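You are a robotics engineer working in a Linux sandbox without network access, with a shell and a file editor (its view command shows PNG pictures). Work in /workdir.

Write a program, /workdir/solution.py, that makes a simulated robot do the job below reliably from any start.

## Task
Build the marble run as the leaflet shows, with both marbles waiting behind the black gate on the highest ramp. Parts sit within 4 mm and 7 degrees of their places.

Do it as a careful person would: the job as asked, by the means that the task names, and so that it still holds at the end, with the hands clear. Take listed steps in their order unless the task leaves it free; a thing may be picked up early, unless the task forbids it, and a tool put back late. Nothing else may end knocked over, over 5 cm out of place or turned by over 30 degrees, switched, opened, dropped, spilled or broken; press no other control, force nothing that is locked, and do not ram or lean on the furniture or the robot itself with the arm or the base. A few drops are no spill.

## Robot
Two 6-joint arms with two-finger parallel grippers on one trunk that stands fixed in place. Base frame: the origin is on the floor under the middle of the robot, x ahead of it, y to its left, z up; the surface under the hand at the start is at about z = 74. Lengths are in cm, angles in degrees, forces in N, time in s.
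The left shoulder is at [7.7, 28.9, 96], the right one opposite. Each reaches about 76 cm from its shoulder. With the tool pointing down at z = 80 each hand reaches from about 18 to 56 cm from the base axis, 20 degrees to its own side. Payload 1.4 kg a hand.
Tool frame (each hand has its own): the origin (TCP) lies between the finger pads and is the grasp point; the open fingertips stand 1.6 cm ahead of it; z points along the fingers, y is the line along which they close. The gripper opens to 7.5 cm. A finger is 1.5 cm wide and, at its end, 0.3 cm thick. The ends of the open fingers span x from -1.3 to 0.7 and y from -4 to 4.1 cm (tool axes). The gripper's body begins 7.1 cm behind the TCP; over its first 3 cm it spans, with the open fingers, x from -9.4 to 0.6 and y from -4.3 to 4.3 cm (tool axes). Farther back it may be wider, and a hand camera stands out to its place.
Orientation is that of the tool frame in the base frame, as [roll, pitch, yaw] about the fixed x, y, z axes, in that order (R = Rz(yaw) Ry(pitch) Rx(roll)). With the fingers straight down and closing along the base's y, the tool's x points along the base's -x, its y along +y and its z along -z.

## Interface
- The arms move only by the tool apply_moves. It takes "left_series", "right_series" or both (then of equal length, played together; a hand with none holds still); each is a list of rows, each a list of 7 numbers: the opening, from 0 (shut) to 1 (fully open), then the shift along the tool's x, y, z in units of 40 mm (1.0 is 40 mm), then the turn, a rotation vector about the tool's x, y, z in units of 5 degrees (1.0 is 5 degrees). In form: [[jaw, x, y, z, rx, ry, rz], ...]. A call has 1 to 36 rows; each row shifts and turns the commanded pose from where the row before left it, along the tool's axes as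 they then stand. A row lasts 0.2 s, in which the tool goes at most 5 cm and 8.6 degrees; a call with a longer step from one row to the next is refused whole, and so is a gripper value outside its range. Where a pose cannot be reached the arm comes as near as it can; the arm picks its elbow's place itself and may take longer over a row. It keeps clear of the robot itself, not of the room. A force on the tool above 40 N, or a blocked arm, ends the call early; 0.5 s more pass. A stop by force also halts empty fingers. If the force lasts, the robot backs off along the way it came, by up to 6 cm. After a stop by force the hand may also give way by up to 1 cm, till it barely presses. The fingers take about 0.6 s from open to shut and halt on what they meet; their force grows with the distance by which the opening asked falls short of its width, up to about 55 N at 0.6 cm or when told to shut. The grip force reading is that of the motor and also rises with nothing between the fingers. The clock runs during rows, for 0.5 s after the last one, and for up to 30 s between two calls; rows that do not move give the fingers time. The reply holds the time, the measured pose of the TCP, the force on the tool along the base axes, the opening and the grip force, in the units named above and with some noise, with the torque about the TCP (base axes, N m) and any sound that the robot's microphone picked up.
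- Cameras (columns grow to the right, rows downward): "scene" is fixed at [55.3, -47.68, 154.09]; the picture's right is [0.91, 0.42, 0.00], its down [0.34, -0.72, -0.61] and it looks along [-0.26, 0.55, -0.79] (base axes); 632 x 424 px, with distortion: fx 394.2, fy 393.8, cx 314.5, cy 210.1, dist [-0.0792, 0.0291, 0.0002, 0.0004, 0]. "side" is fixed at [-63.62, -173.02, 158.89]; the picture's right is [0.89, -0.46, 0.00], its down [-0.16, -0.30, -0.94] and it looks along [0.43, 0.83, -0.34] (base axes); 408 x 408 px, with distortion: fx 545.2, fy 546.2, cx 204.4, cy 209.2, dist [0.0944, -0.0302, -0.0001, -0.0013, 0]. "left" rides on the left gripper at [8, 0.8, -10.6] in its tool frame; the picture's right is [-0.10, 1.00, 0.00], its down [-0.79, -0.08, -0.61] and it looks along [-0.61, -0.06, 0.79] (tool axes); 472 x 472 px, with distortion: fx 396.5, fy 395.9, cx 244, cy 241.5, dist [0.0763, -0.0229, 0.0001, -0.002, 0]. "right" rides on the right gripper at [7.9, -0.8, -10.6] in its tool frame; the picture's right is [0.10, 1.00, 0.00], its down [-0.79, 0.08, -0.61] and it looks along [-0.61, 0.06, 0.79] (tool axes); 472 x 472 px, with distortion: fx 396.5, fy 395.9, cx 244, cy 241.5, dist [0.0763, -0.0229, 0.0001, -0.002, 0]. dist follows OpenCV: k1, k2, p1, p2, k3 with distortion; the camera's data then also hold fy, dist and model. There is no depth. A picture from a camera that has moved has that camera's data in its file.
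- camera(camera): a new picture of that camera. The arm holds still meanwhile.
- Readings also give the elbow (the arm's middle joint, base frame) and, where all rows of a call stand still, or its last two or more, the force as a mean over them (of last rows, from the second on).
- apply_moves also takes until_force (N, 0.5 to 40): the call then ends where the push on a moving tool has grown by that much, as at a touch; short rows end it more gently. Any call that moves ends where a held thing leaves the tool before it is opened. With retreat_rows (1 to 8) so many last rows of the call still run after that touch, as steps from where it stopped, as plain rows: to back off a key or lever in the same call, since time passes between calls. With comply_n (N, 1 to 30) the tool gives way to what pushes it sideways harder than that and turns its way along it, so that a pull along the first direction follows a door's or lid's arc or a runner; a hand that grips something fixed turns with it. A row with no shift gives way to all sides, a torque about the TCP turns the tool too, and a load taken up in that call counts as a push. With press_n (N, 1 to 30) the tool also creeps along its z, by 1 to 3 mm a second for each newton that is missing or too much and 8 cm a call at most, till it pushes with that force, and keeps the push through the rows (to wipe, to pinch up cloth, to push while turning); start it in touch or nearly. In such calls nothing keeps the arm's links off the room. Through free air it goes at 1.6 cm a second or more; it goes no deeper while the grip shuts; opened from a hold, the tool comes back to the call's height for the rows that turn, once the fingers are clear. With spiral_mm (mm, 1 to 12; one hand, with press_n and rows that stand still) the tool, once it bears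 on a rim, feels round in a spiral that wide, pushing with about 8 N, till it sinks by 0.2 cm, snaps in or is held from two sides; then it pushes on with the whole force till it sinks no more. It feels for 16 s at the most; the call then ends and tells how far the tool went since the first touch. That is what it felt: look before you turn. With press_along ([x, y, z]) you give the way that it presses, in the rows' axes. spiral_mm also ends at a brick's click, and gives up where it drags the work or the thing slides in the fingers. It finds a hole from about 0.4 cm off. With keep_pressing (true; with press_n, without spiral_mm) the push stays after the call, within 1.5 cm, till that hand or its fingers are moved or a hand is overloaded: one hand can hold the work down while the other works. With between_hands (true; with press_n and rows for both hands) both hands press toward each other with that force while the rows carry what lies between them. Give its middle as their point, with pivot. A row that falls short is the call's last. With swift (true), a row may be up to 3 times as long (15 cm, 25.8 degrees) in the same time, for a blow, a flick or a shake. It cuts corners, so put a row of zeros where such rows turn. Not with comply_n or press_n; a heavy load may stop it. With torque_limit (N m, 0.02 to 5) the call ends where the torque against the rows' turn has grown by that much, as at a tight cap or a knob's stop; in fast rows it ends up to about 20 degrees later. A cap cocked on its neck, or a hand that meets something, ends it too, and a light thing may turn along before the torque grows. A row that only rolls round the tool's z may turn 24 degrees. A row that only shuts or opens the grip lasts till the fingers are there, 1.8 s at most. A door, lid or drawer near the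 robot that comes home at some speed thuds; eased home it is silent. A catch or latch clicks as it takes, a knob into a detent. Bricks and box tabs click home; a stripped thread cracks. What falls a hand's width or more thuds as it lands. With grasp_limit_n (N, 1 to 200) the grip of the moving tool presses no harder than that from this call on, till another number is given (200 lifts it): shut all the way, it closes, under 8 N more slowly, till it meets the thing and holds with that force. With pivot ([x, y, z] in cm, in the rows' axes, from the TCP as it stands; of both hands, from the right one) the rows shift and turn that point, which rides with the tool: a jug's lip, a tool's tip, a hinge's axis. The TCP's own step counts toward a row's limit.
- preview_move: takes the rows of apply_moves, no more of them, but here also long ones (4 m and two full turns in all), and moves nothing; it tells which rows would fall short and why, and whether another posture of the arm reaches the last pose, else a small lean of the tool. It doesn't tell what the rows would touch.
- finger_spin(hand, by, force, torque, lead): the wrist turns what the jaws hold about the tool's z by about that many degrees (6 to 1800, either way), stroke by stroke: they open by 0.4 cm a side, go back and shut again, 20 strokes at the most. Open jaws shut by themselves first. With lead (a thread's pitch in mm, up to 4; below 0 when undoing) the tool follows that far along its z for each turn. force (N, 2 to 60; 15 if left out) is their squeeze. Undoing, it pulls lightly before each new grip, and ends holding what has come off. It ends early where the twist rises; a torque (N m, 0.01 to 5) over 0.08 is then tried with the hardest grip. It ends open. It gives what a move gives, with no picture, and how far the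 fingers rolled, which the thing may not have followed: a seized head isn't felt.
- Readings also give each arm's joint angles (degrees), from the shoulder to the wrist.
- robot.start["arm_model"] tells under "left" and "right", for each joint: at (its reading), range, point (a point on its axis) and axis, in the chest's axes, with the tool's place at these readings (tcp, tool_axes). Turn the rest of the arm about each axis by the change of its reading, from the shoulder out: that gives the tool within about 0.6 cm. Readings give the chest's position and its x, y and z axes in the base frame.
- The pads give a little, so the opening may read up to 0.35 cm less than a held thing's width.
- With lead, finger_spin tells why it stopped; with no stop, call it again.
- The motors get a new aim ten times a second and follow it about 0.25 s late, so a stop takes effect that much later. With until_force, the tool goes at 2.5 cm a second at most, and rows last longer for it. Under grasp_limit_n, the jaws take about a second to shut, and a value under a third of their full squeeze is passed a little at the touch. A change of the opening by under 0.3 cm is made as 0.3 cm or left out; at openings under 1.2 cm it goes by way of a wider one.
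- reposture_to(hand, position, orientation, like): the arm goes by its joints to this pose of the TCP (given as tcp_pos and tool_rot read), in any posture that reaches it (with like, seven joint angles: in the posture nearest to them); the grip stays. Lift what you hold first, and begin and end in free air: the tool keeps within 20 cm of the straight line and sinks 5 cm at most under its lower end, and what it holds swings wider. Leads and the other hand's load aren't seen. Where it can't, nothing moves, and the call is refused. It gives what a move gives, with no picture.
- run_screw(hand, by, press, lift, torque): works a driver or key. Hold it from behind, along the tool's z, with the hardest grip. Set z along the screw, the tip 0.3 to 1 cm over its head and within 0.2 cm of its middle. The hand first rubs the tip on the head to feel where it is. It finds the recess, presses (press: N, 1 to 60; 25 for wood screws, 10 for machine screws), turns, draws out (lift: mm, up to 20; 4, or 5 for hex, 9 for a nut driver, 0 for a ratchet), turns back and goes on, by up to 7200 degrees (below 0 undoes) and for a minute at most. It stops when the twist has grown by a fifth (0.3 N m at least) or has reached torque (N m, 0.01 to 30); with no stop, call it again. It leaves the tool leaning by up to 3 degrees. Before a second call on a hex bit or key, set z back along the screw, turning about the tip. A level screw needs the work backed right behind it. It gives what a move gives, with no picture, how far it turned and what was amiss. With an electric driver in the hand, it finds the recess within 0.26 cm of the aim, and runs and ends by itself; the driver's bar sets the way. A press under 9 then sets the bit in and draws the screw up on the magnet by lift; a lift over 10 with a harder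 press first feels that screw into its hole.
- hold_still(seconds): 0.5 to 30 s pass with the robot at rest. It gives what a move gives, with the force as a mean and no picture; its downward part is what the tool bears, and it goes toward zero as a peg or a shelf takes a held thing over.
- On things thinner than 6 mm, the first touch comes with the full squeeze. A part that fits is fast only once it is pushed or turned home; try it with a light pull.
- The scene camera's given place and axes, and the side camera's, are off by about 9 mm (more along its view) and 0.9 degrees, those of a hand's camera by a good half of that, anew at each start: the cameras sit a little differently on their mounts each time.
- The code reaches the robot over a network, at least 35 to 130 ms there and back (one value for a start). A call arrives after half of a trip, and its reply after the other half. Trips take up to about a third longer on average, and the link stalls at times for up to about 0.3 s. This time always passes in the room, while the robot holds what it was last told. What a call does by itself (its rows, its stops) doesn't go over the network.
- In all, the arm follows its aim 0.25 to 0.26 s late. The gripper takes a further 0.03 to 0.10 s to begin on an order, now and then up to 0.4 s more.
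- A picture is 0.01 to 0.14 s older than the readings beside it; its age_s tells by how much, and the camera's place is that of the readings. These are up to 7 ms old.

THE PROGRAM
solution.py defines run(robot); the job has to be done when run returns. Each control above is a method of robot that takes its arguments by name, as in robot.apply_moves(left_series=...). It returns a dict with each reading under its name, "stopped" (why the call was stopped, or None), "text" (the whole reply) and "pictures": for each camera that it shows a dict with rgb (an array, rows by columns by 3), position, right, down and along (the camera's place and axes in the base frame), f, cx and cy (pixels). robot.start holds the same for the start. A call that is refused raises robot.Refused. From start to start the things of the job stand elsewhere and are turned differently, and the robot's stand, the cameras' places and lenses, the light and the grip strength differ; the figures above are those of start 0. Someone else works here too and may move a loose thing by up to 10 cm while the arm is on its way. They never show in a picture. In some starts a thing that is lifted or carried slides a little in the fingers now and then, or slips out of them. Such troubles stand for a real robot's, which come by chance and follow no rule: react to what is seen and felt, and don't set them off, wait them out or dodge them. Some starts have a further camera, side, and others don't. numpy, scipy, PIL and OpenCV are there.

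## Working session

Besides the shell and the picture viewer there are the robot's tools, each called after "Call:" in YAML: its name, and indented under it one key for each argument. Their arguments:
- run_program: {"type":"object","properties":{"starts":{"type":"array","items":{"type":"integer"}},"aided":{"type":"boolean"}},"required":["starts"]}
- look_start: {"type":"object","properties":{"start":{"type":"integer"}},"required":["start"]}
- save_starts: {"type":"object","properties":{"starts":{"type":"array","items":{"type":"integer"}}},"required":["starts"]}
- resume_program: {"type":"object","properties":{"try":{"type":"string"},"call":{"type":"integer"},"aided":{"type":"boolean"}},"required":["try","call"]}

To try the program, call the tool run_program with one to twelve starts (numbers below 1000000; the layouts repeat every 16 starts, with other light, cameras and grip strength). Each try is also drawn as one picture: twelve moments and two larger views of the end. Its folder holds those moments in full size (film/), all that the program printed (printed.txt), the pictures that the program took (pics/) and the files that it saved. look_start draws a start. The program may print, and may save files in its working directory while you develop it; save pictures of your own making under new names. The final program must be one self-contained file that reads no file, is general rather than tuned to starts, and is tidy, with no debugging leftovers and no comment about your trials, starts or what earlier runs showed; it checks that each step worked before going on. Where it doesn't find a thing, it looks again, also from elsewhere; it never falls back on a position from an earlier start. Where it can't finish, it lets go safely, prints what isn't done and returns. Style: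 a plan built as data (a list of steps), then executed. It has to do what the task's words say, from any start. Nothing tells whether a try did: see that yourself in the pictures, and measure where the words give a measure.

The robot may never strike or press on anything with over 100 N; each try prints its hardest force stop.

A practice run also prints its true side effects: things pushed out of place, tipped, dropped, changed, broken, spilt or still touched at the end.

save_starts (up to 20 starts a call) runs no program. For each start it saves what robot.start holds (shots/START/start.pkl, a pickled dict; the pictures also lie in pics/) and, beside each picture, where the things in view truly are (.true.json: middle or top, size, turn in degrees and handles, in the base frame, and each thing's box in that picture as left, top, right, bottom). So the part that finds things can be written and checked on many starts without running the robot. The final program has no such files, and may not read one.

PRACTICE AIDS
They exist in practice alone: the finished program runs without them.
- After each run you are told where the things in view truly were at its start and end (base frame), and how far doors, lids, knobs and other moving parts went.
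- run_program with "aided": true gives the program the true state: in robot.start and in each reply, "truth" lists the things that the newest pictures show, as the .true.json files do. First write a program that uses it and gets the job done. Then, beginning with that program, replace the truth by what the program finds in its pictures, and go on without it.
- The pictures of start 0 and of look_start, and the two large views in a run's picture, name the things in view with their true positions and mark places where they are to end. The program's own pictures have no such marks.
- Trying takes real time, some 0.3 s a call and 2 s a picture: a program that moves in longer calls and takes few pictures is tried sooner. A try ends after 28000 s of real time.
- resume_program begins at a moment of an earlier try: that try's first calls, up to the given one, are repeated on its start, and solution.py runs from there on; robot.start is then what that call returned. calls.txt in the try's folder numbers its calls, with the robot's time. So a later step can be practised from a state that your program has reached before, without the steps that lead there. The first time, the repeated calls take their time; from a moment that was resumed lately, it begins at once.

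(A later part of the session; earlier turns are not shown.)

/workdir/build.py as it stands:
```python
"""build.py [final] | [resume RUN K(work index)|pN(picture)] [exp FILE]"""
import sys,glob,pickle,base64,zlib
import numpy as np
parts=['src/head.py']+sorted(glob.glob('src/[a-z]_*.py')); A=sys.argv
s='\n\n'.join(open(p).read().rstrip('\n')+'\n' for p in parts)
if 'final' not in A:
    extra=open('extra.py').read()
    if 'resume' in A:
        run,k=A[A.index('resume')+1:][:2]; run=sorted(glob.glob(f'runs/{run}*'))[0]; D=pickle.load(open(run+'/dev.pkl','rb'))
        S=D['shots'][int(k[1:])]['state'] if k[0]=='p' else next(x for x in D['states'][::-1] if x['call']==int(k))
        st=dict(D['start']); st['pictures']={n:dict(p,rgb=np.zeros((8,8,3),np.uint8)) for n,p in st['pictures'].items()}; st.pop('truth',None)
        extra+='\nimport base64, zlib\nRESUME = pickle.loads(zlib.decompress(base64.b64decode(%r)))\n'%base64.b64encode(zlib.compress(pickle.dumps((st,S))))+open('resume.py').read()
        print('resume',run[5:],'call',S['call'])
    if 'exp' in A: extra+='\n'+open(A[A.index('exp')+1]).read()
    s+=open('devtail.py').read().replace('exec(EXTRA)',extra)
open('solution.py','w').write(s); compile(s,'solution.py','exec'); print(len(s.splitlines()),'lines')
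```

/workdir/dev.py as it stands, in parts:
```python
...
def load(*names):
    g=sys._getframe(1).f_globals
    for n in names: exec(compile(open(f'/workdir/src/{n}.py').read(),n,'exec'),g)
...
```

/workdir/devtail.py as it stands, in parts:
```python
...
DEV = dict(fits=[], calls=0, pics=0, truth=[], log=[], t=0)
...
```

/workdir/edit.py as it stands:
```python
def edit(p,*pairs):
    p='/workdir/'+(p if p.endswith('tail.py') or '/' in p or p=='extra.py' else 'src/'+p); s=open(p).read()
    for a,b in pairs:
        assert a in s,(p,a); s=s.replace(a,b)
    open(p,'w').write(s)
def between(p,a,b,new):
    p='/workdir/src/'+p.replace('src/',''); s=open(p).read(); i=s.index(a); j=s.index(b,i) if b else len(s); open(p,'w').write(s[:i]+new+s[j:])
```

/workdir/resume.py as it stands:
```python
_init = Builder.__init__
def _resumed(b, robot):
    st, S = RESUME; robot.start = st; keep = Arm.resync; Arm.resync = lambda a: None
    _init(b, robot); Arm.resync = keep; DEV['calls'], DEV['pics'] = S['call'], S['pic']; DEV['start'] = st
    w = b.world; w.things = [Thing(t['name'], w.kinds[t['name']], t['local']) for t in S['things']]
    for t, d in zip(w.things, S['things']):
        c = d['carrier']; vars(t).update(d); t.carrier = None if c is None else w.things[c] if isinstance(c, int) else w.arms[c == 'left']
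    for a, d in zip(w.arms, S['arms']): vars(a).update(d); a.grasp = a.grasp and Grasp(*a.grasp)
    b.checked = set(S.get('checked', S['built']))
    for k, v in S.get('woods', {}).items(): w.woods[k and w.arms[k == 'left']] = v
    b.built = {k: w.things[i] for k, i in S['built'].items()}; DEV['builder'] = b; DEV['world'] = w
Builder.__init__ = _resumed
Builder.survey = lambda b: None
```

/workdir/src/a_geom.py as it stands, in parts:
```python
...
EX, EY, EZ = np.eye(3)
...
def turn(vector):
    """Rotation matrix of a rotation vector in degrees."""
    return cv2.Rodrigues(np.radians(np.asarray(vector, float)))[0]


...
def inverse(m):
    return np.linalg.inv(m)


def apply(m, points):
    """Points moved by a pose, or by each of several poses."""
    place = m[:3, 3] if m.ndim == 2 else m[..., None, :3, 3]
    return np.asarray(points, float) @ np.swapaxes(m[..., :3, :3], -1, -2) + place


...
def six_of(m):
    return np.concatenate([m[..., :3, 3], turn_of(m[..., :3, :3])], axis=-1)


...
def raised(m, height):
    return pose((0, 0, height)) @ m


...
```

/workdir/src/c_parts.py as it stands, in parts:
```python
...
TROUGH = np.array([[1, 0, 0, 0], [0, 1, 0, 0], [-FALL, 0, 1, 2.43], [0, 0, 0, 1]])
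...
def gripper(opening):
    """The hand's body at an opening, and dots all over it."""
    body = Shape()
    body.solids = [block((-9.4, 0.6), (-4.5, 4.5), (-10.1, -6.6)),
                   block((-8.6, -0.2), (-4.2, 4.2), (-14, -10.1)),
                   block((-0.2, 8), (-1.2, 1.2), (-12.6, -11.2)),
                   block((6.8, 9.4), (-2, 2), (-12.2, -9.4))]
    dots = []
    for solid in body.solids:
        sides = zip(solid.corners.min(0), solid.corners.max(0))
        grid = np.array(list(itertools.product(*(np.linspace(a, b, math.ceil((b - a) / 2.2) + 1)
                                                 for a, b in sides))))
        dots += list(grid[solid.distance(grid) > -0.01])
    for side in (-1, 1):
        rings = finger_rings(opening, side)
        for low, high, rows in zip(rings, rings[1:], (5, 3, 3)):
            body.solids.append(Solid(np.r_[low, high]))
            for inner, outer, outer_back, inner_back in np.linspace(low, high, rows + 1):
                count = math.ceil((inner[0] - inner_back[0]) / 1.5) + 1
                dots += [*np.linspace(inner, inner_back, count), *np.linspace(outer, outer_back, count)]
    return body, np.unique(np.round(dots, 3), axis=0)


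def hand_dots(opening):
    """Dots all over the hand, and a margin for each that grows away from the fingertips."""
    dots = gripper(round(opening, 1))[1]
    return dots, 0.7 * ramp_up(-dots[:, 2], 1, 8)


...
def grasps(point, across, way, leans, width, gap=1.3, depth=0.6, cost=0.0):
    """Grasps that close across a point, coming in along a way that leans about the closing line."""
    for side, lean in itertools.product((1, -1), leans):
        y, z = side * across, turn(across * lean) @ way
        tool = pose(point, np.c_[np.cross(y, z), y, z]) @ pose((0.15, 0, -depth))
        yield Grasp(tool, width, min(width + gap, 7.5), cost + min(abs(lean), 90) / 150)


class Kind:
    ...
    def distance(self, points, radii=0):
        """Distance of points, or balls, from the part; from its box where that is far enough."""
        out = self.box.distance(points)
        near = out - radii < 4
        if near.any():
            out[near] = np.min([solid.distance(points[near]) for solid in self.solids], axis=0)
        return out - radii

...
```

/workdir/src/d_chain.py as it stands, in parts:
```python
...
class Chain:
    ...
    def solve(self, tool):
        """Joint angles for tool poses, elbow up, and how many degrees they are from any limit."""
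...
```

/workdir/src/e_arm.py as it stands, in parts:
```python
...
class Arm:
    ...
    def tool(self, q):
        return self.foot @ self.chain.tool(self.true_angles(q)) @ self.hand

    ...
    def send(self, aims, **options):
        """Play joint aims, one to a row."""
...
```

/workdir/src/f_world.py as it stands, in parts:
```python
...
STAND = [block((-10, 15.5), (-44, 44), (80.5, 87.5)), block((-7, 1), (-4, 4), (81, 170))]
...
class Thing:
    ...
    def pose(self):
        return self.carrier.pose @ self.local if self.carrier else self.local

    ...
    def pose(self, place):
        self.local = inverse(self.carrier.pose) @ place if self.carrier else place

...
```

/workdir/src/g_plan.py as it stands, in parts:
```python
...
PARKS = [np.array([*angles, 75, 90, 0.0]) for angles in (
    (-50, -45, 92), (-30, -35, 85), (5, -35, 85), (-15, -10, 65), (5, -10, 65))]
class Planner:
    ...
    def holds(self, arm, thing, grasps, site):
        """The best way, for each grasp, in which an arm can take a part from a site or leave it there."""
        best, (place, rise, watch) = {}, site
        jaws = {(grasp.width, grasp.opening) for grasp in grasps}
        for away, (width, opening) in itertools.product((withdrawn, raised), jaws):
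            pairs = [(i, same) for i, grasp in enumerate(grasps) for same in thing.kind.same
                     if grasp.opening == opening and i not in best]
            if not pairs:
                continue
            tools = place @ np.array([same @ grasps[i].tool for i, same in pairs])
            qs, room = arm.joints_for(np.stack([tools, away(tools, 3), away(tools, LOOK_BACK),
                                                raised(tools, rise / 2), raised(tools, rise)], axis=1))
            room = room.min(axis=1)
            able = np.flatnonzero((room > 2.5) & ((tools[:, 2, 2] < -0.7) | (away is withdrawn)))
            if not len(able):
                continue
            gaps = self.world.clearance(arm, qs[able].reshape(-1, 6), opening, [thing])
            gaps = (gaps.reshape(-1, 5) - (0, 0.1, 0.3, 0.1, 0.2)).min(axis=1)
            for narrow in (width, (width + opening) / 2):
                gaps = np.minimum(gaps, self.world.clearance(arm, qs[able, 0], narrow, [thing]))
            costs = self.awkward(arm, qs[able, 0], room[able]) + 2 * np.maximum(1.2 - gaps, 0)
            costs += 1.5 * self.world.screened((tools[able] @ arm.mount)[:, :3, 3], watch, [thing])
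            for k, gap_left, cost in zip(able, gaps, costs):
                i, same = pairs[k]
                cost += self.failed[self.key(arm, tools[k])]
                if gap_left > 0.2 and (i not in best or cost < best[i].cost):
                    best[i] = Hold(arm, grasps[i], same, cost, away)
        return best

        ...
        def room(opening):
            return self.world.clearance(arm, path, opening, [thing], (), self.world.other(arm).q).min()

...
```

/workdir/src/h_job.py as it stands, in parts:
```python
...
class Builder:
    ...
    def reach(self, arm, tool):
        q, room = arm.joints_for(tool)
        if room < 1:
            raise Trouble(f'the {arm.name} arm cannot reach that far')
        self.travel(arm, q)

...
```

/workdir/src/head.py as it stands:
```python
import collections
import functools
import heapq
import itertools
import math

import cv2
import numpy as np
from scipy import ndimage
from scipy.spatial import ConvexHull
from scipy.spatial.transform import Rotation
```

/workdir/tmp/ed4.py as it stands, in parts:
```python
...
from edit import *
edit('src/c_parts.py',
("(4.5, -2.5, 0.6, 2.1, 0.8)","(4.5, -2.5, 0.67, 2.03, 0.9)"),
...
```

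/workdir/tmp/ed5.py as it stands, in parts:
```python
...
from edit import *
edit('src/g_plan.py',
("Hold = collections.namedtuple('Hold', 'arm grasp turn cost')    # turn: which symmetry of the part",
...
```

```bash
cd /workdir && cat src/a_geom.py | sed -n 1,135p; cat devtail.py extra.py; cat lg
```

```text
# ---------------------------------------------------------------- geometry

EX, EY, EZ = np.eye(3)


def unit(v):
    v = np.asarray(v, float)
    return v / np.maximum(np.linalg.norm(v, axis=-1, keepdims=True), 1e-12)


def dot(a, b):
    return (a * b).sum(axis=-1)


def turn(vector):
    """Rotation matrix of a rotation vector in degrees."""
    return cv2.Rodrigues(np.radians(np.asarray(vector, float)))[0]


def turn_of(matrix):
    """Rotation vector, in degrees, of a rotation matrix."""
    return Rotation.from_matrix(matrix).as_rotvec(degrees=True)


def pose(place=(0, 0, 0), axes=None):
    m = np.eye(4)
    m[:3, 3] = place
    if axes is not None:
        m[:3, :3] = axes
    return m


def flat(x, y, z, yaw=0.0):
    return pose((x, y, z), turn((0, 0, yaw)))


def inverse(m):
    return np.linalg.inv(m)


def apply(m, points):
    """Points moved by a pose, or by each of several poses."""
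    place = m[:3, 3] if m.ndim == 2 else m[..., None, :3, 3]
    return np.asarray(points, float) @ np.swapaxes(m[..., :3, :3], -1, -2) + place


def nudge(six):
    """Pose of a shift (cm) and a rotation vector (degrees)."""
    return pose(six[:3], turn(six[3:]))


def six_of(m):
    return np.concatenate([m[..., :3, 3], turn_of(m[..., :3, :3])], axis=-1)


def swung(m, six, centre):
    """A pose shifted, and turned about a point, along the room's axes."""
    return pose(centre) @ nudge(six) @ pose(-np.asarray(centre)) @ m


def gap(a, b):
    """Distance (cm) and angle (degrees) between two poses."""
    d = six_of(inverse(a) @ b)
    return np.linalg.norm(d[:3]), np.linalg.norm(d[3:])


def yaw_of(m):
    return math.degrees(math.atan2(m[1, 0], m[0, 0]))


def tilt_of(m):
    return math.degrees(math.acos(np.clip(m[2, 2], -1, 1)))


def wrap(angle, period=360.0):
    return (angle + period / 2) % period - period / 2


def raised(m, height):
    return pose((0, 0, height)) @ m


def backed(tool, distance):
    return tool @ pose((0, 0, -distance))


def withdrawn(tool, distance):
    """The tool moved away from what is between its fingers: halfway between back and up."""
    way = unit(tool[..., 2, :3] * (1, 0, 1) - 1.01 * EZ)
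    out = np.array(tool)
    out[..., :3, 3] += distance * (tool[..., :3, :3] @ way[..., None])[..., 0]
    return out


class Solid:
    """A convex body: the hull of some corners."""

    def __init__(self, corners):
        self.corners = np.asarray(corners, float)
        planes = np.unique(ConvexHull(self.corners).equations.round(5), axis=0)
        self.normals, self.offsets = planes[:, :3], planes[:, 3]
        self.middle = (self.corners.min(0) + self.corners.max(0)) / 2
        self.radius = np.linalg.norm(self.corners - self.middle, axis=1).max()

    def distance(self, points):
        """Lower bound of the distance to the body; below zero inside it."""
        return (points @ self.normals.T + self.offsets).max(axis=-1)

    def blocks(self, eye, points):
        """Which of the points the body hides from the eye."""
        start = self.normals @ eye + self.offsets
        rate = (points - eye) @ self.normals.T
        rate[np.abs(rate) < 1e-9] = 1e-9
        at = -start / rate
        enter = np.where(rate < 0, at, 0).max(axis=1)
        leave = np.where(rate > 0, at, 1).min(axis=1)
        return np.minimum(leave, 1) > np.maximum(enter, 0)

    def edges(self):
        """Each edge as its two ends and the normals of its two faces."""
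        on = np.abs(self.corners @ self.normals.T + self.offsets) < 1e-3
        for i, j in itertools.combinations(range(len(self.corners)), 2):
            faces = self.normals[on[i] & on[j]]
            if len(faces) == 2:
                yield self.corners[i], self.corners[j], faces[0], faces[1]


def block(xs, ys, zs, frame=None):
    corners = np.array(list(itertools.product(xs, ys, zs)), float)
    return Solid(corners if frame is None else apply(frame, corners))


def circle(radius, z=0.0, count=16, at=(0, 0)):
    a = (np.arange(count) + 0.5) * 2 * np.pi / count
    return np.c_[at[0] + radius * np.cos(a), at[1] + radius * np.sin(a), np.full(count, z)]


# ======================= dev wrapper (not in the final program)
import pickle, time, traceback
np.set_printoptions(precision=2, suppress=True, linewidth=200)
DEV = dict(fits=[], calls=0, pics=0, truth=[], log=[], t=0)
def note(*a):
    DEV['log'].append(f"[{DEV['calls']}c {DEV['pics']}p {time.process_time():.0f}s] " + ' '.join(str(x) for x in a))
class Spy:
    def __init__(s, robot): s._r = robot; s.start = robot.start; s.Refused = robot.Refused
    def __getattr__(s, n):
        f = getattr(s._r, n)
        def g(**k):
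            r = f(**k); DEV['calls'] += 1; DEV['t'] = r.get('t', DEV['t'])
            if n == 'camera': DEV['pics'] += 1; DEV['data'] = r['pictures'][k['camera']]
            else: DEV['reply'] = r
            if r.get('truth'): DEV['truth'] = r['truth']
            if n != 'preview_move' and (r.get('stopped') or 'out of reach' in r.get('text', '')): note('STOP', n, r.get('stopped'), r['text'].split('\nt:')[0][:300].replace('\n', ' | '))
            return r
        return g
def spy(cls, name, after=None, before=None):
    f = getattr(cls, name)
    def g(self, *a, **k):
        if before: before(self, *a, **k)
        r = f(self, *a, **k)
        if after: after(self, r, *a, **k)
        return r
    setattr(cls, name, g)
def _look(w, p, arm=None):
    p.n = DEV['pics']; DEV['world'] = w
    d = dict(DEV['data']); d['rgb'] = cv2.imencode('.png', np.asarray(d['rgb']), [cv2.IMWRITE_PNG_COMPRESSION, 1])[1]
    DEV.setdefault('shots', {})[p.n] = dict(data=d, arm=arm and arm.name, eye=p.eye, truth=DEV['truth'], call=DEV['calls'], fits=[], state=snapshot(DEV['builder']),
        arms=[dict(name=a.name, q=a.q, width=a.width, pose=a.pose, mount=a.mount, errors=a.errors) for a in w.arms],
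        things=[(t.name, t.pose, t.carrier and t.carrier.name, t.doubt) for t in w.things])
spy(World, 'look', _look)
def _refit(w, fit, p, *fr, **k):
    if hasattr(p, 'n'):
        DEV['shots'][p.n]['fits'].append(dict(names=[t.name for t in fit.poses], starts=[t.pose for t in fit.poses], poses=list(fit.poses.values()), known=[t in w.things for t in fit.poses],
            match=fit.match, count=fit.count, share=fit.share, x=fit.x, sd=np.sqrt(np.diag(fit.cover)), spread=fit.spread,
            px=np.concatenate([o.pixels for o in fit.outlines]).astype(np.float32), hits=np.concatenate(getattr(fit, 'hits', [[]])).astype(np.float16)))
spy(World, 'refit', _refit)
spy(Arm, 'calibrate', lambda a, r, s, b, d: note('calib', a.name, len(s), a.misfit, r[:2, 3], *( [a.errors] if len(s) >= 5 else [])))
spy(Builder, 'calibrate', lambda b, r, a: note('mount', b.last_fit.x, b.last_fit.match, b.last_fit.count))
spy(Arm, 'resync', None, lambda a: note('resync', a.name))
spy(World, 'forget', None, lambda w, t: note('forget', t.name, t.centre))
def snapshot(b):
    w = b.world; T = w.things
    ref = lambda c: None if c is None else c.name if c in w.arms else T.index(c)
    return dict(call=DEV['calls'], pic=DEV['pics'], checked=set(b.checked), woods={a and a.name: v for a, v in w.woods.items()}, built={k: T.index(t) for k, t in b.built.items() if t in T},
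        things=[dict({k: v for k, v in vars(t).items() if k != 'kind'}, carrier=ref(t.carrier)) for t in T],
        arms=[{k: (tuple(v) if k == 'grasp' and v else np.copy(v) if isinstance(v, np.ndarray) else v) for k, v in vars(a).items() if k not in ('robot', 'chain')} for a in w.arms])
def _snap(b, *a):
    DEV['builder'] = b; DEV.setdefault('states', []).append(snapshot(b))
spy(Builder, 'work', None, _snap)
spy(Builder, 'survey', None, _snap)
exec(EXTRA)
_run = run
def run(robot):
    try:
        _run(Spy(robot))
    except Exception:
        note(traceback.format_exc()); print(traceback.format_exc()[-700:])
    w = DEV.get('world'); _snap(DEV['builder']); DEV.setdefault('start', dict(robot.start))
    if w: DEV['end'] = [(t.name, t.pose, t.carrier and t.carrier.name, t.doubt) for t in w.things]
    note('end, robot time', DEV['t']); print(DEV['log'][-1])
    open('log.txt', 'w').write('\n'.join(DEV['log']) + '\n')
    pickle.dump({k: DEV.get(k) for k in ('shots', 'end', 'truth', 'states', 'start', 'sends', 'exp')}, open('dev.pkl', 'wb'))
def F(arm): return np.array(DEV['reply'][arm.name + '_wrist_force'])
def tr(name, near):
    T = [t for t in DEV['truth'] if name.split()[-1] in t['name'].split() and name.split()[0] in t['name'] and 'board' not in t['name'] and (name != 'marble' or 'glass' in t['name'])]
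    return min(T, key=lambda t: np.linalg.norm(near - t['centre']), default=None)
def rel(thing):
    b = tr('base', thing.centre); t = tr(thing.name, thing.centre)
    if not b or not t: return ''
    B = flat(*b['centre'][:2], DECK, b['yaw']); mine = apply(inverse(DEV['world'].named('base')[0].pose), thing.centre); true = apply(inverse(B), t['centre'])
    DEV['base'] = b
    return f"TRUE {true} yaw {wrap(t['yaw'] - b['yaw']):.0f} tilt {t['tilt']} err {mine - true} base {b['centre'][:2]}{b['yaw']:.0f}"
def lastfit(p, k=-1): f = DEV['shots'][p]['fits'][k]; return '%.2f/%d' % (f['match'], f['count'])
spy(Builder, 'work', None, lambda b, s: note('WORK', s.label))
spy(Planner, 'route', lambda p, r, t, *a: note('route', t.name, t.centre, r and [f"{v} {h.arm.name} {h.cost:.1f} {h.grasp.tool[:3, 3].round(1)} {h.grasp.tool[:3, 2].round(1)}" for v, h, o in r]))
def _keep(tag): return lambda b, f, *a: DEV.__setitem__(tag, f)
spy(Builder, 'sight_build', _keep('fb')); 
spy(Builder, 'sight_held', _keep('fh'))
def _sh(b, f, p, t, *a):
    if not DEV.get('placing'): note('  held by', p.arm.name, '%.2f/%d' % (f.match, f.count), f.x)
spy(Builder, 'sight_held', _sh)
def _ps(s, r, *a):
    DEV['placing'] = False; h, b = DEV['fh'], DEV['fb']
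    note('  . see h %.2f' % s.height, 'miss', s.arm.miss(s.goal(s.step.depth), s.foot, True)[0][[0, 1, 3, 4, 5]], 'held %.2f/%d' % (h.match, h.count), h.x[[0, 2, 4]], *(['build %.2f/%d' % (b.match, b.count), b.x[:3]] if b else ['NO BUILD']))
spy(Placing, 'sight', _ps, lambda s, *a: DEV.__setitem__('placing', True))
spy(Placing, 'line_up', lambda s, r, *a: note('  lined up h %.2f' % s.height, s.arm.miss(s.goal(s.step.depth), s.foot, True)[0][[0, 1, 3, 4, 5]], 'bias', s.bias, rel(s.thing)))
spy(Placing, 'press', lambda s, r, h: note('  pressed to %.2f: h %.2f' % (h, s.height), 'F', F(s.arm), 'slid', DEV['fh'].x[[0, 2, 4]], rel(s.thing)))
spy(Builder, 'sight_loose', lambda b, f, p, t: note('  loose', t.name, t.centre, lastfit(p.n), DEV['shots'][p.n]['fits'][-1]['x']))
spy(World, 'register', lambda w, f, p, t: note('  . board', '%.2f/%d' % (f.match, f.count), f.x))
spy(Arm, 'grip', lambda a, r, o, *f: note('  grip', a.name, o, a.width))
spy(Arm, 'follow', lambda a, r, p, *x, **k: np.abs(a.q - p[-1]).max() > 0.6 and note('  . follow', a.name, a.q - p[-1]))
def _p0(a, s): DEV['q0'] = a.q; DEV['k0'] = np.where(s > 0, *a.stiction[::-1])
spy(Arm, 'pulse', lambda a, r, s: note('  . pulse', s, '->', a.q - DEV['q0'], 'K', DEV['k0'][s != 0]), _p0)
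def _s0(a, aims, **k): DEV['s0'] = (a.name, a.q, a.aim, np.array(aims))
spy(Arm, 'send', lambda a, r, aims, **k: DEV.setdefault('sends', []).append((*DEV['s0'], a.q, F(a), DEV['calls'])), _s0)
_ti = Trouble.__init__
def _trouble(s, *a): _ti(s, *a); note('TROUBLE', *a)
Trouble.__init__ = _trouble

def _vd(b, r, p, s):
    F_ = DEV['shots'][p.n]['fits']; t = b.built[s.label]
    note('  CHECK', s.label, r[0], *['%.2f/%d/%.1f' % (f['match'], f['count'], f['share']) for f in F_[-3:]], '' if r[1] is None else six_of(inverse(t.pose) @ r[1]), rel(t))
spy(Builder, 'verdict', _vd)
spy(World, 'learn_colours', lambda w, r, p, b: note('  . wood', np.median(w.woods[p.arm], axis=0)))
#!/bin/bash
# lg RUN[_startN] [from-pattern] [-v]
f=$(ls -d /workdir/runs/$1* | head -1)/log.txt
sed -n "/${2:-WORK}/,\$p" $f | grep -v "^  \|Traceback" | { if [ "$3" = -v ]; then cat; else grep -v "\]   \. "; fi; } | sed 's/np.float64//g; s/  */ /g; s/\[ /[/g; s/ \]/]/g; s/\([ [-]\)0\./\1./g; s/ base \[[0-9., -]*\][-0-9]*$//' | cut -c1-200
```

```bash
cd /workdir && python3 - <<'E'
from edit import edit
edit('src/a_geom.py',("""class Solid:
    \"\"\"A convex body""","""def eased(tool, distance):
    \"\"\"The tool raised, but by no more than an arm can manage at the end of its reach.\"\"\"
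    return raised(tool, min(distance, 4.5))


class Solid:
    \"\"\"A convex body"""))
edit('src/g_plan.py',("itertools.product((withdrawn, raised), jaws)","itertools.product((withdrawn, raised, eased), jaws)"))
edit('src/c_parts.py',("""    for side in (-1, 1):
        holds += grasps((0, 0, 1.0), EX""","""        holds += grasps(apply(TROUGH, (x, 0, 0.4)), EY, -EZ, range(120, 241, 20), 3.8, depth=0.8, cost=cost + 0.5)
    for side in (-1, 1):
        holds += grasps((0, 0, 1.0), EX"""))
E
timeout 560 python3 tmp/t4.py 3 14 && python3 build.py
```

```text
start 3 []: cup R2.7>R2.8g0.3w5.9 2s | blu R1.2>L5.0>L1.1g0.2w2.0 3s | ram L1.2>R3.8>L4.1>L1.4g0.2w3.8 5s | gre R1.7>R2.3g0.3w2.0 1s | ram L1.1>R3.9>R2.4g1.6w3.8 2s | yel R0.7>R1.5g0.2w2.0 1s | ram L2.0>L1.4g0.2w3.8 1s | red R1.2>R2.3g0.3w2.0 0s | ram R3.7>R2.4g0.8w3.8 1s | gat R0.6>L5.5>R4.9>R3.3g0.5w2.4 13s | mar L4.2>L2.0g0.0w2.5 1s | mar L2.6>L2.0g0.0w2.5 1s | 
start 14 []: cup L2.0>L2.1g0.2w5.9 2s | blu R1.6>R0.8g0.2w2.0 1s | ram L0.8>R3.9>R0.8g1.4w3.8 2s | gre R1.9>R0.8g0.2w2.0 1s | ram L1.1>L0.7g0.1w3.8 1s | yel R0.8>R2.7g0.2w2.0 1s | ram L0.9>L1.0g0.0w3.8 2s | red R1.8>R1.7g0.3w2.0 1s | ram FAIL 1s | gat R2.4>R2.0g1.1w0.4 1s | mar R1.3>R2.9g0.0w2.5 1s | mar L1.4>L2.5g0.0w2.5 1s | 2502 lines
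```

Call:
run_program:
  starts: [1,4,6,7]
  aided: true

```text
start 1: the program ran to its end; ended at 17 s after 8 calls; force stops 0; side effects: none; picture: runs/026_start1/film.png
truly, at the start (base frame, cm): marble run base middle [38.0, 2.0, 75.5], turned 46.0 degrees; catch cup middle [35.7, -20.8, 76.3], turned -91.0 degrees; red post middle [49.2, -20.6, 83.2], turned -91.0 degrees; wooden ramp middle [32.4, 27.8, 78.4], turned -90.0 degrees; yellow post middle [49.0, -28.1, 81.4], turned -91.0 degrees; wooden ramp middle [38.8, 27.8, 78.4], turned -90.0 degrees; green post middle [43.2, -20.5, 79.6], turned -91.0 degrees; wooden ramp middle [45.2, 27.8, 78.4], turned -90.0 degrees; blue post middle [43.0, -28.0, 77.8], turned -91.0 degrees; wooden ramp middle [51.6, 27.8, 78.4], turned -90.0 degrees; start gate middle [35.5, -28.8, 76.7], turned -91.0 degrees; glass marble middle [27.6, -16.6, 76.1], turned 42.0 degrees; glass marble middle [28.2, -26.7, 76.3], turned -91.0 degrees; ramp board middle [41.2, 27.8, 75.6], turned -90.0 degrees; post board middle [38.1, -24.4, 75.1], turned -91.0 degrees; marble run leaflet middle [72.4, 7.3, 87.3], turned -105.0 degrees
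truly, at the end (base frame, cm): marble run base middle [38.0, 2.0, 75.5], turned 46.0 degrees; catch cup middle [35.7, -20.8, 76.3], turned -91.0 degrees; red post middle [49.2, -20.6, 83.2], turned -91.0 degrees; wooden ramp middle [32.4, 27.8, 78.4], turned -90.0 degrees; yellow post middle [49.0, -28.1, 81.4], turned -91.0 degrees; wooden ramp middle [38.8, 27.8, 78.4], turned -90.0 degrees; green post middle [43.2, -20.5, 79.6], turned -91.0 degrees; wooden ramp middle [45.2, 27.8, 78.4], turned -90.0 degrees; blue post middle [43.0, -28.0, 77.8], turned -91.0 degrees; wooden ramp middle [51.6, 27.8, 78.4], turned -90.0 degrees; start gate middle [35.5, -28.8, 76.7], turned -91.0 degrees; glass marble middle [27.6, -16.6, 76.1], turned 42.0 degrees; glass marble middle [28.2, -26.7, 76.3], turned -91.0 degrees
Giving up: the left arm was stopped: out of reach
Not done: cup, blue post, ramp on the blue post, green post, ramp on the green post, yellow post, ramp on the yellow post, red post, ramp on the red post, gate, first marble, second marble
[8c 0p 1s] end, robot time 17.3

start 4: the program ran to its end; ended at 1229 s after 542 calls; force stops 0; side effects: none; picture: runs/026_start4/film.png
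truly, at the start (base frame, cm): marble run base middle [42.1, -7.0, 75.5], turned -71.0 degrees; catch cup middle [36.4, -31.7, 76.3], turned 124.0 degrees; red post middle [48.8, -32.4, 83.2], turned -91.0 degrees; wooden ramp middle [32.2, 23.0, 78.4], turned -101.0 degrees; yellow post middle [48.7, -39.9, 81.4], turned -91.0 degrees; wooden ramp middle [38.5, 21.7, 78.4], turned -101.0 degrees; green post middle [42.8, -32.3, 79.6], turned -91.0 degrees; wooden ramp middle [44.6, 15.8, 78.1], turned -96.0 degrees; blue post middle [42.7, -39.8, 77.8], turned -91.0 degrees; wooden ramp middle [51.1, 19.3, 78.4], turned -101.0 degrees; start gate middle [35.1, -40.6, 76.7], turned -91.0 degrees; glass marble middle [28.0, -31.5, 76.3], turned -91.0 degrees; glass marble middle [27.9, -38.5, 76.3], turned -91.0 degrees; post board middle [37.7, -36.2, 75.1], turned -91.0 degrees; ramp board middle [40.9, 21.3, 75.6], turned -101.0 degrees; marble run leaflet middle [72.3, -13.2, 87.3], turned -77.0 degrees
truly, at the end (base frame, cm): marble run base middle [42.1, -7.0, 75.5], turned -71.0 degrees; catch cup middle [50.3, -10.7, 78.0], turned 127.0 degrees; red post middle [48.2, -6.1, 82.9], turned -71.0 degrees; wooden ramp middle [42.6, -13.2, 81.6], turned 19.0 degrees; yellow post middle [41.2, -1.0, 81.1], turned 19.0 degrees; wooden ramp middle [36.0, -7.4, 85.2], turned -71.0 degrees; green post middle [36.1, -8.0, 79.3], turned -71.0 degrees; wooden ramp middle [48.4, -6.6, 92.4], turned 109.0 degrees; blue post middle [43.1, -13.0, 77.5], turned -71.0 degrees; wooden ramp middle [41.8, -0.8, 88.8], turned -161.0 degrees; start gate middle [47.3, -3.3, 93.4], turned -71.0 degrees; glass marble middle [48.6, -7.0, 93.3], turned -92.0 degrees; glass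 marble middle [47.4, -4.8, 93.0], turned 133.0 degrees
second marble: the marble is not seen in the hand
gate: the gate does not sit as the leaflet shows
gate: the gate is not where it was
gate: the gate is not where it was
gate: the gate is not where it was
gate: no way to bring a gate to its place
gate: the gate is not where it was
gate: no way to bring a gate to its place
gate: no way to bring a gate to its place
gate: the gate was not gripped as meant
Giving up: the gate was not gripped as meant
Not done: gate, first marble
[542c 181p 180s] end, robot time 1229.0

start 6: the program ran to its end; ended at 648 s after 288 calls; force stops 0; side effects: mr ramp4 is still touched; picture: runs/026_start6/film.png
truly, at the start (base frame, cm): marble run base middle [41.9, -6.1, 75.5], turned -143.0 degrees; catch cup middle [42.0, -31.5, 76.3], turned -90.0 degrees; red post middle [55.5, -31.0, 83.2], turned -90.0 degrees; wooden ramp middle [36.4, 21.5, 78.4], turned -90.0 degrees; yellow post middle [55.5, -38.5, 81.4], turned -90.0 degrees; wooden ramp middle [42.8, 21.5, 78.4], turned -90.0 degrees; green post middle [49.5, -31.0, 79.6], turned -90.0 degrees; wooden ramp middle [49.2, 21.4, 78.4], turned -90.0 degrees; blue post middle [49.5, -38.5, 77.8], turned -90.0 degrees; wooden ramp middle [55.6, 21.4, 78.4], turned -90.0 degrees; start gate middle [42.0, -39.5, 76.7], turned -90.0 degrees; glass marble middle [32.3, -23.6, 75.2], turned 131.0 degrees; glass marble middle [36.1, -35.7, 76.1], turned -37.0 degrees; post board middle [44.5, -35.0, 75.1], turned -90.0 degrees; ramp board middle [45.2, 21.5, 75.6], turned -90.0 degrees
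truly, at the end (base frame, cm): marble run base middle [41.9, -6.1, 75.5], turned -143.0 degrees; catch cup middle [41.0, -15.1, 78.0], turned 51.0 degrees; red post middle [55.5, -31.0, 83.2], turned -90.0 degrees; wooden ramp middle [36.1, -8.5, 81.6], turned -53.0 degrees; yellow post middle [47.3, -3.3, 81.1], turned -52.0 degrees; wooden ramp middle [39.5, -0.4, 85.2], turned -143.0 degrees; green post middle [39.1, -0.8, 79.3], turned 37.0 degrees; wooden ramp middle [50.7, 15.6, 76.8], turned -88.0 degrees; blue post middle [36.5, -9.0, 77.5], turned -53.0 degrees; wooden ramp middle [15.8, -40.8, 115.7], turned 42.0 degrees; start gate middle [42.0, -39.5, 76.7], turned -90.0 degrees; glass marble middle [32.3, -23.6, 75.2], turned 131.0 degrees; glass marble middle [36.1, -35.7, 76.1], turned -37.0 degrees; ramp board middle [45.2, 21.5, 75.6], turned -90.0 degrees
ramp on the yellow post: the left arm was stopped: stopped in row 6 (left hand): the held thing left the tool; the commanded pose is now the measured one
ramp on the yellow post: no free way for the left arm
ramp on the yellow post: no free way for the left arm
ramp on the yellow post: no free way for the left arm
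ramp on the yellow post: no free way for the left arm
ramp on the yellow post: no free way for the left arm
ramp on the yellow post: no free way for the left arm
ramp on the yellow post: no free way for the left arm
ramp on the yellow post: no free way for the left arm
Giving up: no free way for the left arm
no place to lay the ramp down
no free way for the left arm
Not done: ramp on the yellow post, red post, ramp on the red post, gate, first marble, second marble
[288c 91p 110s] end, robot time 647.5

start 7: the program ran to its end; ended at 953 s after 470 calls; force stops 0; side effects: none; picture: runs/026_start7/film.png
truly, at the start (base frame, cm): marble run base middle [37.7, -8.2, 75.5], turned -23.0 degrees; catch cup middle [31.3, -30.5, 76.3], turned -3.0 degrees; red post middle [43.6, -28.9, 83.2], turned -77.0 degrees; wooden ramp middle [22.5, 18.3, 78.4], turned -92.0 degrees; yellow post middle [45.3, -36.2, 81.4], turned -77.0 degrees; wooden ramp middle [28.9, 18.1, 78.4], turned -92.0 degrees; green post middle [37.7, -30.2, 79.6], turned -77.0 degrees; wooden ramp middle [35.3, 17.9, 78.4], turned -92.0 degrees; blue post middle [39.5, -37.5, 77.8], turned -77.0 degrees; wooden ramp middle [41.7, 17.6, 78.4], turned -92.0 degrees; start gate middle [32.4, -40.3, 76.7], turned -77.0 degrees; glass marble middle [23.2, -33.2, 76.3], turned -77.0 degrees; glass marble middle [26.8, -40.0, 76.1], turned -37.0 degrees; ramp board middle [31.3, 18.0, 75.6], turned -92.0 degrees; post board middle [33.8, -35.3, 75.1], turned -77.0 degrees; marble run leaflet middle [68.3, -11.7, 87.3], turned -90.0 degrees
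truly, at the end (base frame, cm): marble run base middle [37.7, -8.2, 75.5], turned -23.0 degrees; catch cup middle [45.9, -4.4, 78.0], turned -147.0 degrees; red post middle [41.0, -3.1, 82.9], turned -23.0 degrees; wooden ramp middle [33.9, -13.1, 85.2], turned -23.0 degrees; yellow post middle [32.6, -4.9, 81.1], turned 67.0 degrees; wooden ramp middle [42.7, -12.0, 81.6], turned 67.0 degrees; green post middle [34.5, -13.3, 79.3], turned -23.0 degrees; wooden ramp middle [32.8, -4.4, 88.8], turned -113.0 degrees; blue post middle [42.9, -11.5, 77.5], turned -113.0 degrees; wooden ramp middle [41.5, -3.3, 92.4], turned 157.0 degrees; start gate middle [38.3, -2.0, 93.4], turned -23.0 degrees; glass marble middle [39.6, -2.8, 93.0], turned -117.0 degrees; glass marble middle [26.8, -40.0, 76.1], turned -37.0 degrees
green post: the left arm was stopped: out of reach
gate: the gate was not gripped as meant
second marble: no way to bring a marble to its place
second marble: no way to bring a marble to its place
second marble: no way to bring a marble to its place
second marble: no way to bring a marble to its place
second marble: no way to bring a marble to its place
second marble: no way to bring a marble to its place
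second marble: no way to bring a marble to its place
second marble: no way to bring a marble to its place
second marble: no way to bring a marble to its place
Giving up: no way to bring a marble to its place
Not done: second marble
[470c 169p 117s] end, robot time 953.3
```

```bash
cd /workdir; cat runs/026_start1/log.txt | cut -c1-400; cat runs/026_start1/calls.txt | cut -c1-200; grep -h "STOP" runs/026_start[467]/log.txt | cut -c1-420
```

```text
[0c 0p 1s] resync right
[1c 0p 1s] resync left
[5c 0p 1s]   . follow right [-0.02 -0.51 -0.36 -0.25 -0.68  0.2 ]
[6c 0p 1s] STOP apply_moves None t: 13.6 | left_tcp_pos: [16.13, 38.31, 120.67] | left_tool_rot: [-176.4, 63.1, -135.6] | left_wrist_force: [-0.7, -0.2, 2.3] | left_wrist_torque: [0.11, -0.08, -0.13] | left_grip_width: 7.49 | left_grasp_force: 0.0 | left_joint angles: [-24.3, -49.2, 0.0, 90.7, 76.3, 104.3, 9.3] | left_elbow: [-10.4, 22.6, 113.21] | 
[6c 0p 1s] resync left
[7c 0p 1s] TROUBLE the left arm was stopped: out of reach
[8c 0p 1s] end, robot time 17.3
1 1.3 s reposture_to
2 2.1 s reposture_to
3 4.3 s apply_moves
4 6.6 s apply_moves
5 10.4 s apply_moves
6 13.6 s apply_moves
7 14.5 s reposture_to
8 17.3 s apply_moves
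[254c 84p 57s] STOP apply_moves stopped in row 6 (left hand): the held thing left the tool; the commanded pose is now the measured one t: 527.6 | left_tcp_pos: [50.62, 18.75, 88.87] | left_tool_rot: [-172.6, 19.1, -87.8] | left_wrist_force: [-0.6, 0.7, 0.3] | left_wrist_torque: [-0.03, -0.01, 0.02] | left_grip_width: 0.0 | left_grasp_force: 2.0 | left_joint angles: [16.5, 40.4, 0.0, 69.7, 68.7, 110.4, 107.2] | left_e
[126c 43p 56s] STOP apply_moves None t: 328.2 | left_tcp_pos: [16.75, 38.3, 122.42] | left_tool_rot: [-161.8, 64.9, -119.7] | left_wrist_force: [0.2, -0.2, 2.8] | left_wrist_torque: [0.02, -0.08, -0.08] | left_grip_width: 7.14 | left_grasp_force: 0.0 | left_joint angles: [-31.8, -48.5, 0.0, 88.4, 74.1, 97.9, 11.8] | left_elbow: [-9.11, 20.6, 113.5] | le
```

```bash
cd /workdir && cat build.py; grep -l preview_move tmp/*.py *.py | head; grep -h -i "short\|reach" runs/*/printed.txt | cut -c1-260 | sort | uniq -c | sort -rn | head -20
```

```text
"""build.py [final] | [resume RUN K(work index)|pN(picture)] [exp FILE]"""
import sys,glob,pickle,base64,zlib
import numpy as np
parts=['src/head.py']+sorted(glob.glob('src/[a-z]_*.py')); A=sys.argv
s='\n\n'.join(open(p).read().rstrip('\n')+'\n' for p in parts)
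if 'final' not in A:
    extra=open('extra.py').read()
    if 'resume' in A:
        run,k=A[A.index('resume')+1:][:2]; run=sorted(glob.glob(f'runs/{run}*'))[0]; D=pickle.load(open(run+'/dev.pkl','rb'))
        S=D['shots'][int(k[1:])]['state'] if k[0]=='p' else next(x for x in D['states'][::-1] if x['call']==int(k))
        st=dict(D['start']); st['pictures']={n:dict(p,rgb=np.zeros((8,8,3),np.uint8)) for n,p in st['pictures'].items()}; st.pop('truth',None)
        extra+='\nimport base64, zlib\nRESUME = pickle.loads(zlib.decompress(base64.b64decode(%r)))\n'%base64.b64encode(zlib.compress(pickle.dumps((st,S))))+open('resume.py').read()
        print('resume',run[5:],'call',S['call'])
    if 'exp' in A: extra+='\n'+open(A[A.index('exp')+1]).read()
    s+=open('devtail.py').read().replace('exec(EXTRA)',extra)
open('solution.py','w').write(s); compile(s,'solution.py','exec'); print(len(s.splitlines()),'lines')
tmp/x1.py
tmp/x2.py
devtail.py
solution.py
      9 gate: the right arm was stopped: out of reach
      2 gate: the left arm cannot reach that far
      1 {'stopped': None, 'text': "right hand would fall short: row 2 (row 2: the arm can't take that pose from this posture; short by 66.5 cm and 0.0 degrees; no clear posture reaches the last pose from here)", 'right hand would fall short': "row 2 (row 2: the arm ca
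      1 green post: the left arm was stopped: out of reach
      1 go left [65.58 16.54 98.74] err [-3.95 13.07 -9.23] rot err [ 0.4 -2.3  0.9] F [-1.3, 0.3, 1.7] w 7.5 None ["left hand out of reach, approached as far as the arm can: row 3 (row 3: the arm can't take that pose from this posture; short by 2.9 cm and 0.0 degrees
      1 go left [64.53  4.59 98.74] err [ -4.97  13.96 -11.29] rot err [-0.3  1.2 -0.9] F [3.7, 0.3, -0.9] w 7.5 None ["left hand out of reach, approached as far as the arm can: row 5 (row 5: the arm can't take that pose from this posture; short by 1.2 cm and 0.0 degr
      1 go left [63.49 -7.37 98.74] err [ -3.88  24.92 -11.65] rot err [-0.4  0.8 -0.9] F [4.6, -0.3, -1.9] w 7.5 None ["left hand out of reach, approached as far as the arm can: row 1 (row 1: the arm can't take that pose from this posture; short by 1.2 cm and 0.0 deg
      1 go left [59.75 -7.04 91.32] err [-2.87 12.91 -7.42] rot err [-0.7 -0.3 -0.4] F [-2.6, 2.3, 0.8] w 7.5 None ["left hand out of reach, approached as far as the arm can: row 1 (row 1: the arm can't take that pose from this posture; short by 2.9 cm and 0.0 degrees
      1 go left [56.79  5.26 83.37] err [0.84 0.38 1.76] rot err [-1.7 -2.6 -1. ] F [-3.1, 0.6, 0.6] w 7.5 None ["left hand out of reach, approached as far as the arm can: row 5 (row 5: the arm can't take that pose from this posture; short by 0.9 cm and 0.0 degrees)"]
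      1 go left [55.74 -6.69 83.37] err [ 1.3  12.49  0.65] rot err [-0.9 -0.8 -0.4] F [-4.5, 3.3, 1.1] w 7.5 None ["left hand out of reach, approached as far as the arm can: row 1 (row 1: the arm can't take that pose from this posture; short by 1.8 cm and 0.0 degrees
      1 go left [46.37 24.64 89.76] err [ -4.44  24.71 -10.48] rot err [  3.  -12.1  -0.2] F [-5.7, -1.1, 1.2] w 7.5 None ['left hand out of reach, approached as far as the arm can: row 4 (row 4: joint 4 at its end (1 is at the shoulder); short by 0.5 cm and 5.0 degre
      1 go left [44.03 22.42 92.2 ] err [  3.98  26.7  -15.71] rot err [ -2.   13.6 -23.5] F [5.0, 3.2, 1.4] w 7.5 None ['left hand out of reach, approached as far as the arm can: row 11 (row 11: joint 4 at its end (1 is at the shoulder); short by 1.0 cm and 3.0 degre
      1 go left [42.64 26.46 91.76] err [  4.04  21.92 -16.81] rot err [ 24.8  20.1 -27. ] F [1.7, 2.0, -3.1] w 7.5 None ['left hand out of reach, approached as far as the arm can: row 1 (row 1: joint 4 at its end (1 is at the shoulder); short by 0.8 cm and 5.0 degree
      1 go left [39.67 25.98 92.2 ] err [  9.35  23.76 -15.71] rot err [ 15.2   1.2 156.9] F [4.9, 3.8, 1.1] w 7.5 None ['left hand out of reach, approached as far as the arm can: row 1 (row 1: joint 4 at its end (1 is at the shoulder); short by 0.1 cm and 6.0 degrees
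      1 go left [19.34 20.86 89.48] err [  8.93  25.46 -11.78] rot err [-8.7 22.2  2.4] F [9.2, -4.2, 15.0] w 7.5 None ["left hand out of reach, approached as far as the arm can: row 6 (row 6: the arm would meet the robot's body; short by 2.7 cm and 7.0 degrees)"]
      1 go left [19.34 20.86 84.48] err [ 7.43 24.37 -7.44] rot err [-10.7  23.9   2.6] F [0.0, -8.8, 9.2] w 7.5 None ["left hand out of reach, approached as far as the arm can: row 1 (row 1: the arm would meet the robot's body; short by 2.5 cm and 0.0 degrees)"]
      1 gate: the right arm cannot reach that far
      1 Giving up: the left arm was stopped: out of reach
      1 <run_path>.Trouble: the right arm was stopped: out of reach
      1   File "solution.py", line 1747, in reach
```

```bash
cd /workdir && python3 - <<'E'
import pickle,numpy as np
np.set_printoptions(precision=1,suppress=True,linewidth=200)
for r in ('026_start1','026_start7'):
    D=pickle.load(open(f'runs/{r}/dev.pkl','rb'))
    print(r,[ (s[0],s[-1]) for s in D['sends']][:6])
    for s in D['sends']:
        if s[-1] in (5,122,123,124,125,128,129,130) : print(s[0],s[-1],s[1],'->',s[3][-1],s[4])
    print(D['start']['arm_model']['left']['range'])
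E
```

```text
026_start1 [('right', 3), ('left', 4), ('right', 5), ('left', 8)]
right 5 [-30.4  -5.9 102.   72.7  90.2 -29.9] -> [-50.  -45.   91.6  74.7  90.    0. ] [-50.  -45.5  91.6  74.8  89.3   0.2]
[[-148.0, 173.0], [-88.0, 118.0], [0.0, 0.0], [2.0, 175.0], [-88.0, 88.0], [2.0, 178.0], [-118.0, 118.0]]
026_start7 [('right', 3), ('left', 4), ('right', 5), ('left', 6), ('right', 8), ('right', 10)]
right 5 [ 8.1 -0.7 83.9 84.4 89.2  7.8] -> [  5.  -10.1  64.5  74.8  90.    0. ] [  5.  -10.2  64.   75.   90.   -0.3]
left 122 [ 35.9  64.7  55.9  48.2  51.  105.4] -> [ 35.9  64.5  55.4  48.   50.6 105.4] [ 35.9  64.7  55.9  48.2  51.  105.4]
left 123 [ 35.9  64.7  55.9  48.2  51.  105.4] -> [ 33.3  59.2  50.3  60.6  50.2 101.9] [ 33.2  60.1  49.8  61.3  50.5 101.7]
left 128 [-30.4 -48.5  88.4  74.1  98.6  11.7] -> [-50.  -45.   91.6  74.7  90.    0. ] [-48.1 -44.9  91.9  74.9  91.1   0.2]
right 130 [  4.2 -10.7  65.7  74.1  89.5  -0.3] -> [ 25.2  13.8 103.3  70.  118.6 -76.9] [ 25.   14.  103.6  69.9 118.2 -77.3]
[[-148.0, 173.0], [-88.0, 118.0], [0.0, 0.0], [2.0, 175.0], [-88.0, 88.0], [2.0, 178.0], [-118.0, 118.0]]
```

```bash
cd /workdir && cat > tmp/x7.py <<'E'
def run_exp(robot):
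    b = Builder(robot); DEV['builder'] = b; w = b.world; out = []
    def rows_for(arm, tools):
        tools = np.array([arm.chain.tool(arm.aim), *tools])
        steps = six_of(inverse(tools[:-1]) @ tools[1:]) / (4, 4, 4, 5, 5, 5)
        return np.c_[np.full(len(steps), arm.opening / 7.5), steps].tolist()
    def preview(arm, tools):
        try: return robot.preview_move(**{arm.name + '_series': rows_for(arm, tools)})['text']
        except robot.Refused as e: return 'REFUSED ' + str(e)
    for arm in w.arms:
        for park in [PARKS[0], np.array([-50, -35, 85, 75, 90, 0.]), np.array([-40, -40, 92, 75, 90, 0.]), np.array([-50, -30, 80, 75, 90, 0.]), *PARKS[1:]]:
            print(arm.name, park, preview(arm, arm.chain.tool(np.linspace(arm.q, park, 21)[1:]))[:230])
    arm = w.arms[0]; rng = np.random.default_rng(0)
    arm.opening = 4.1; arm.send([arm.aim] * 3)
    while len(out) < 260:
        lean, side, roll = rng.uniform(0, 65), rng.uniform(0, 360), rng.uniform(0, 360)
        R = turn(EZ * side) @ turn(EY * (180 - lean)) @ turn(EZ * roll)
        p = np.array([0, rng.uniform(-22, 0), rng.choice([75.5, 75.5, 78, 82])])
        tools = np.array([pose(p + x * EX, R) for x in np.arange(34, 9, -0.25)])
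        d = STAND[0].distance(apply(tools, hand_dots(4.1)[0])).min(axis=1)
        k = np.argmax(d < 5)
        if k == 0 or k + 32 > len(tools): continue
        tools = tools[k:k + 32]; qs, room = arm.chain.solve(tools)
        if room.min() < 3: continue
        via = arm.chain.tool(np.linspace(arm.q, qs[0], 5)[1:-1])
        out.append((tools, qs, preview(arm, [*via, *tools])))
    DEV['exp'] = out
    for o in out[:5]: print(o[2][:250])
run = run_exp
E
python3 build.py exp tmp/x7.py
```

```text
2532 lines
```

Call:
run_program:
  starts: [1]
  aided: true

```text
start 1: the program ran to its end; ended at 34 s after 279 calls; force stops 0; side effects: none; picture: runs/027_start1/film.png
truly, at the start (base frame, cm): marble run base middle [38.0, 2.0, 75.5], turned 46.0 degrees; catch cup middle [35.7, -20.8, 76.3], turned -91.0 degrees; red post middle [49.2, -20.6, 83.2], turned -91.0 degrees; wooden ramp middle [32.4, 27.8, 78.4], turned -90.0 degrees; yellow post middle [49.0, -28.1, 81.4], turned -91.0 degrees; wooden ramp middle [38.8, 27.8, 78.4], turned -90.0 degrees; green post middle [43.2, -20.5, 79.6], turned -91.0 degrees; wooden ramp middle [45.2, 27.8, 78.4], turned -90.0 degrees; blue post middle [43.0, -28.0, 77.8], turned -91.0 degrees; wooden ramp middle [51.6, 27.8, 78.4], turned -90.0 degrees; start gate middle [35.5, -28.8, 76.7], turned -91.0 degrees; glass marble middle [27.6, -16.6, 76.1], turned 42.0 degrees; glass marble middle [28.2, -26.7, 76.3], turned -91.0 degrees; ramp board middle [41.2, 27.8, 75.6], turned -90.0 degrees; post board middle [38.1, -24.4, 75.1], turned -91.0 degrees; marble run leaflet middle [72.4, 7.3, 87.3], turned -105.0 degrees
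truly, at the end (base frame, cm): marble run base middle [38.0, 2.0, 75.5], turned 46.0 degrees; catch cup middle [35.7, -20.8, 76.3], turned -91.0 degrees; red post middle [49.2, -20.6, 83.2], turned -91.0 degrees; wooden ramp middle [32.4, 27.8, 78.4], turned -90.0 degrees; yellow post middle [49.0, -28.1, 81.4], turned -91.0 degrees; wooden ramp middle [38.8, 27.8, 78.4], turned -90.0 degrees; green post middle [43.2, -20.5, 79.6], turned -91.0 degrees; wooden ramp middle [45.2, 27.8, 78.4], turned -90.0 degrees; blue post middle [43.0, -28.0, 77.8], turned -91.0 degrees; wooden ramp middle [51.6, 27.8, 78.4], turned -90.0 degrees; start gate middle [35.5, -28.8, 76.7], turned -91.0 degrees; glass marble middle [27.6, -16.6, 76.1], turned 42.0 degrees; glass marble middle [28.2, -26.7, 76.3], turned -91.0 degrees; ramp board middle [41.2, 27.8, 75.6], turned -90.0 degrees; post board middle [38.1, -24.4, 75.1], turned -91.0 degrees; marble run leaflet middle [72.4, 7.3, 87.3], turned -105.0 degrees
right [-50. -45.  92.  75.  90.   0.] every row is in reach
right [-50. -35.  85.  75.  90.   0.] every row is in reach
right [-40. -40.  92.  75.  90.   0.] every row is in reach
right [-50. -30.  80.  75.  90.   0.] every row is in reach
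right [-30. -35.  85.  75.  90.   0.] every row is in reach
right [  5. -35.  85.  75.  90.   0.] every row is in reach
right [-15. -10.  65.  75.  90.   0.] every row is in reach
right [  5. -10.  65.  75.  90.   0.] every row is in reach
left [-50. -45.  92.  75.  90.   0.] every row is in reach
left [-50. -35.  85.  75.  90.   0.] every row is in reach
left [-40. -40.  92.  75.  90.   0.] every row is in reach
left [-50. -30.  80.  75.  90.   0.] every row is in reach
left [-30. -35.  85.  75.  90.   0.] every row is in reach
left [  5. -35.  85.  75.  90.   0.] every row is in reach
left [-15. -10.  65.  75.  90.   0.] every row is in reach
left [  5. -10.  65.  75.  90.   0.] every row is in reach
right hand would fall short: row 21, 22, 23, 24, 25, 26, 27, 28, 29, 30, 31, 32, 33, 34, 35 (row 21: the arm would meet the robot's body; short by 0.4 cm and 0.0 degrees; no clear posture reaches the last pose from here)
right hand would fall short: row 22, 23, 24, 25, 26, 27, 28, 29, 30, 31, 32, 33, 34, 35 (row 22: the arm would meet the robot's body; short by 0.4 cm and 0.0 degrees; no clear posture reaches the last pose from here)
right hand would fall short: row 19, 20, 21, 22, 23, 24, 25, 26, 27, 28, 29, 30, 31, 32, 33, 34, 35 (row 19: the arm would meet the robot's body; short by 0.4 cm and 0.0 degrees; no clear posture reaches the last pose from here)
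right hand would fall short: row 21, 22, 23, 24, 25, 26, 27, 28, 29, 30, 31, 32, 33, 34, 35 (row 21: the arm would meet the robot's body; short by 0.5 cm and 0.0 degrees; no clear posture reaches the last pose from here)
right hand would fall short: row 31, 32, 33, 34, 35 (row 31: the arm would meet the robot's body; short by 0.4 cm and 0.0 degrees; no clear posture reaches the last pose from here; it does with the tool turned by [-7.0, 11.0, 8.0] degrees about the b
[279c 0p 5s] end, robot time 5.3
```

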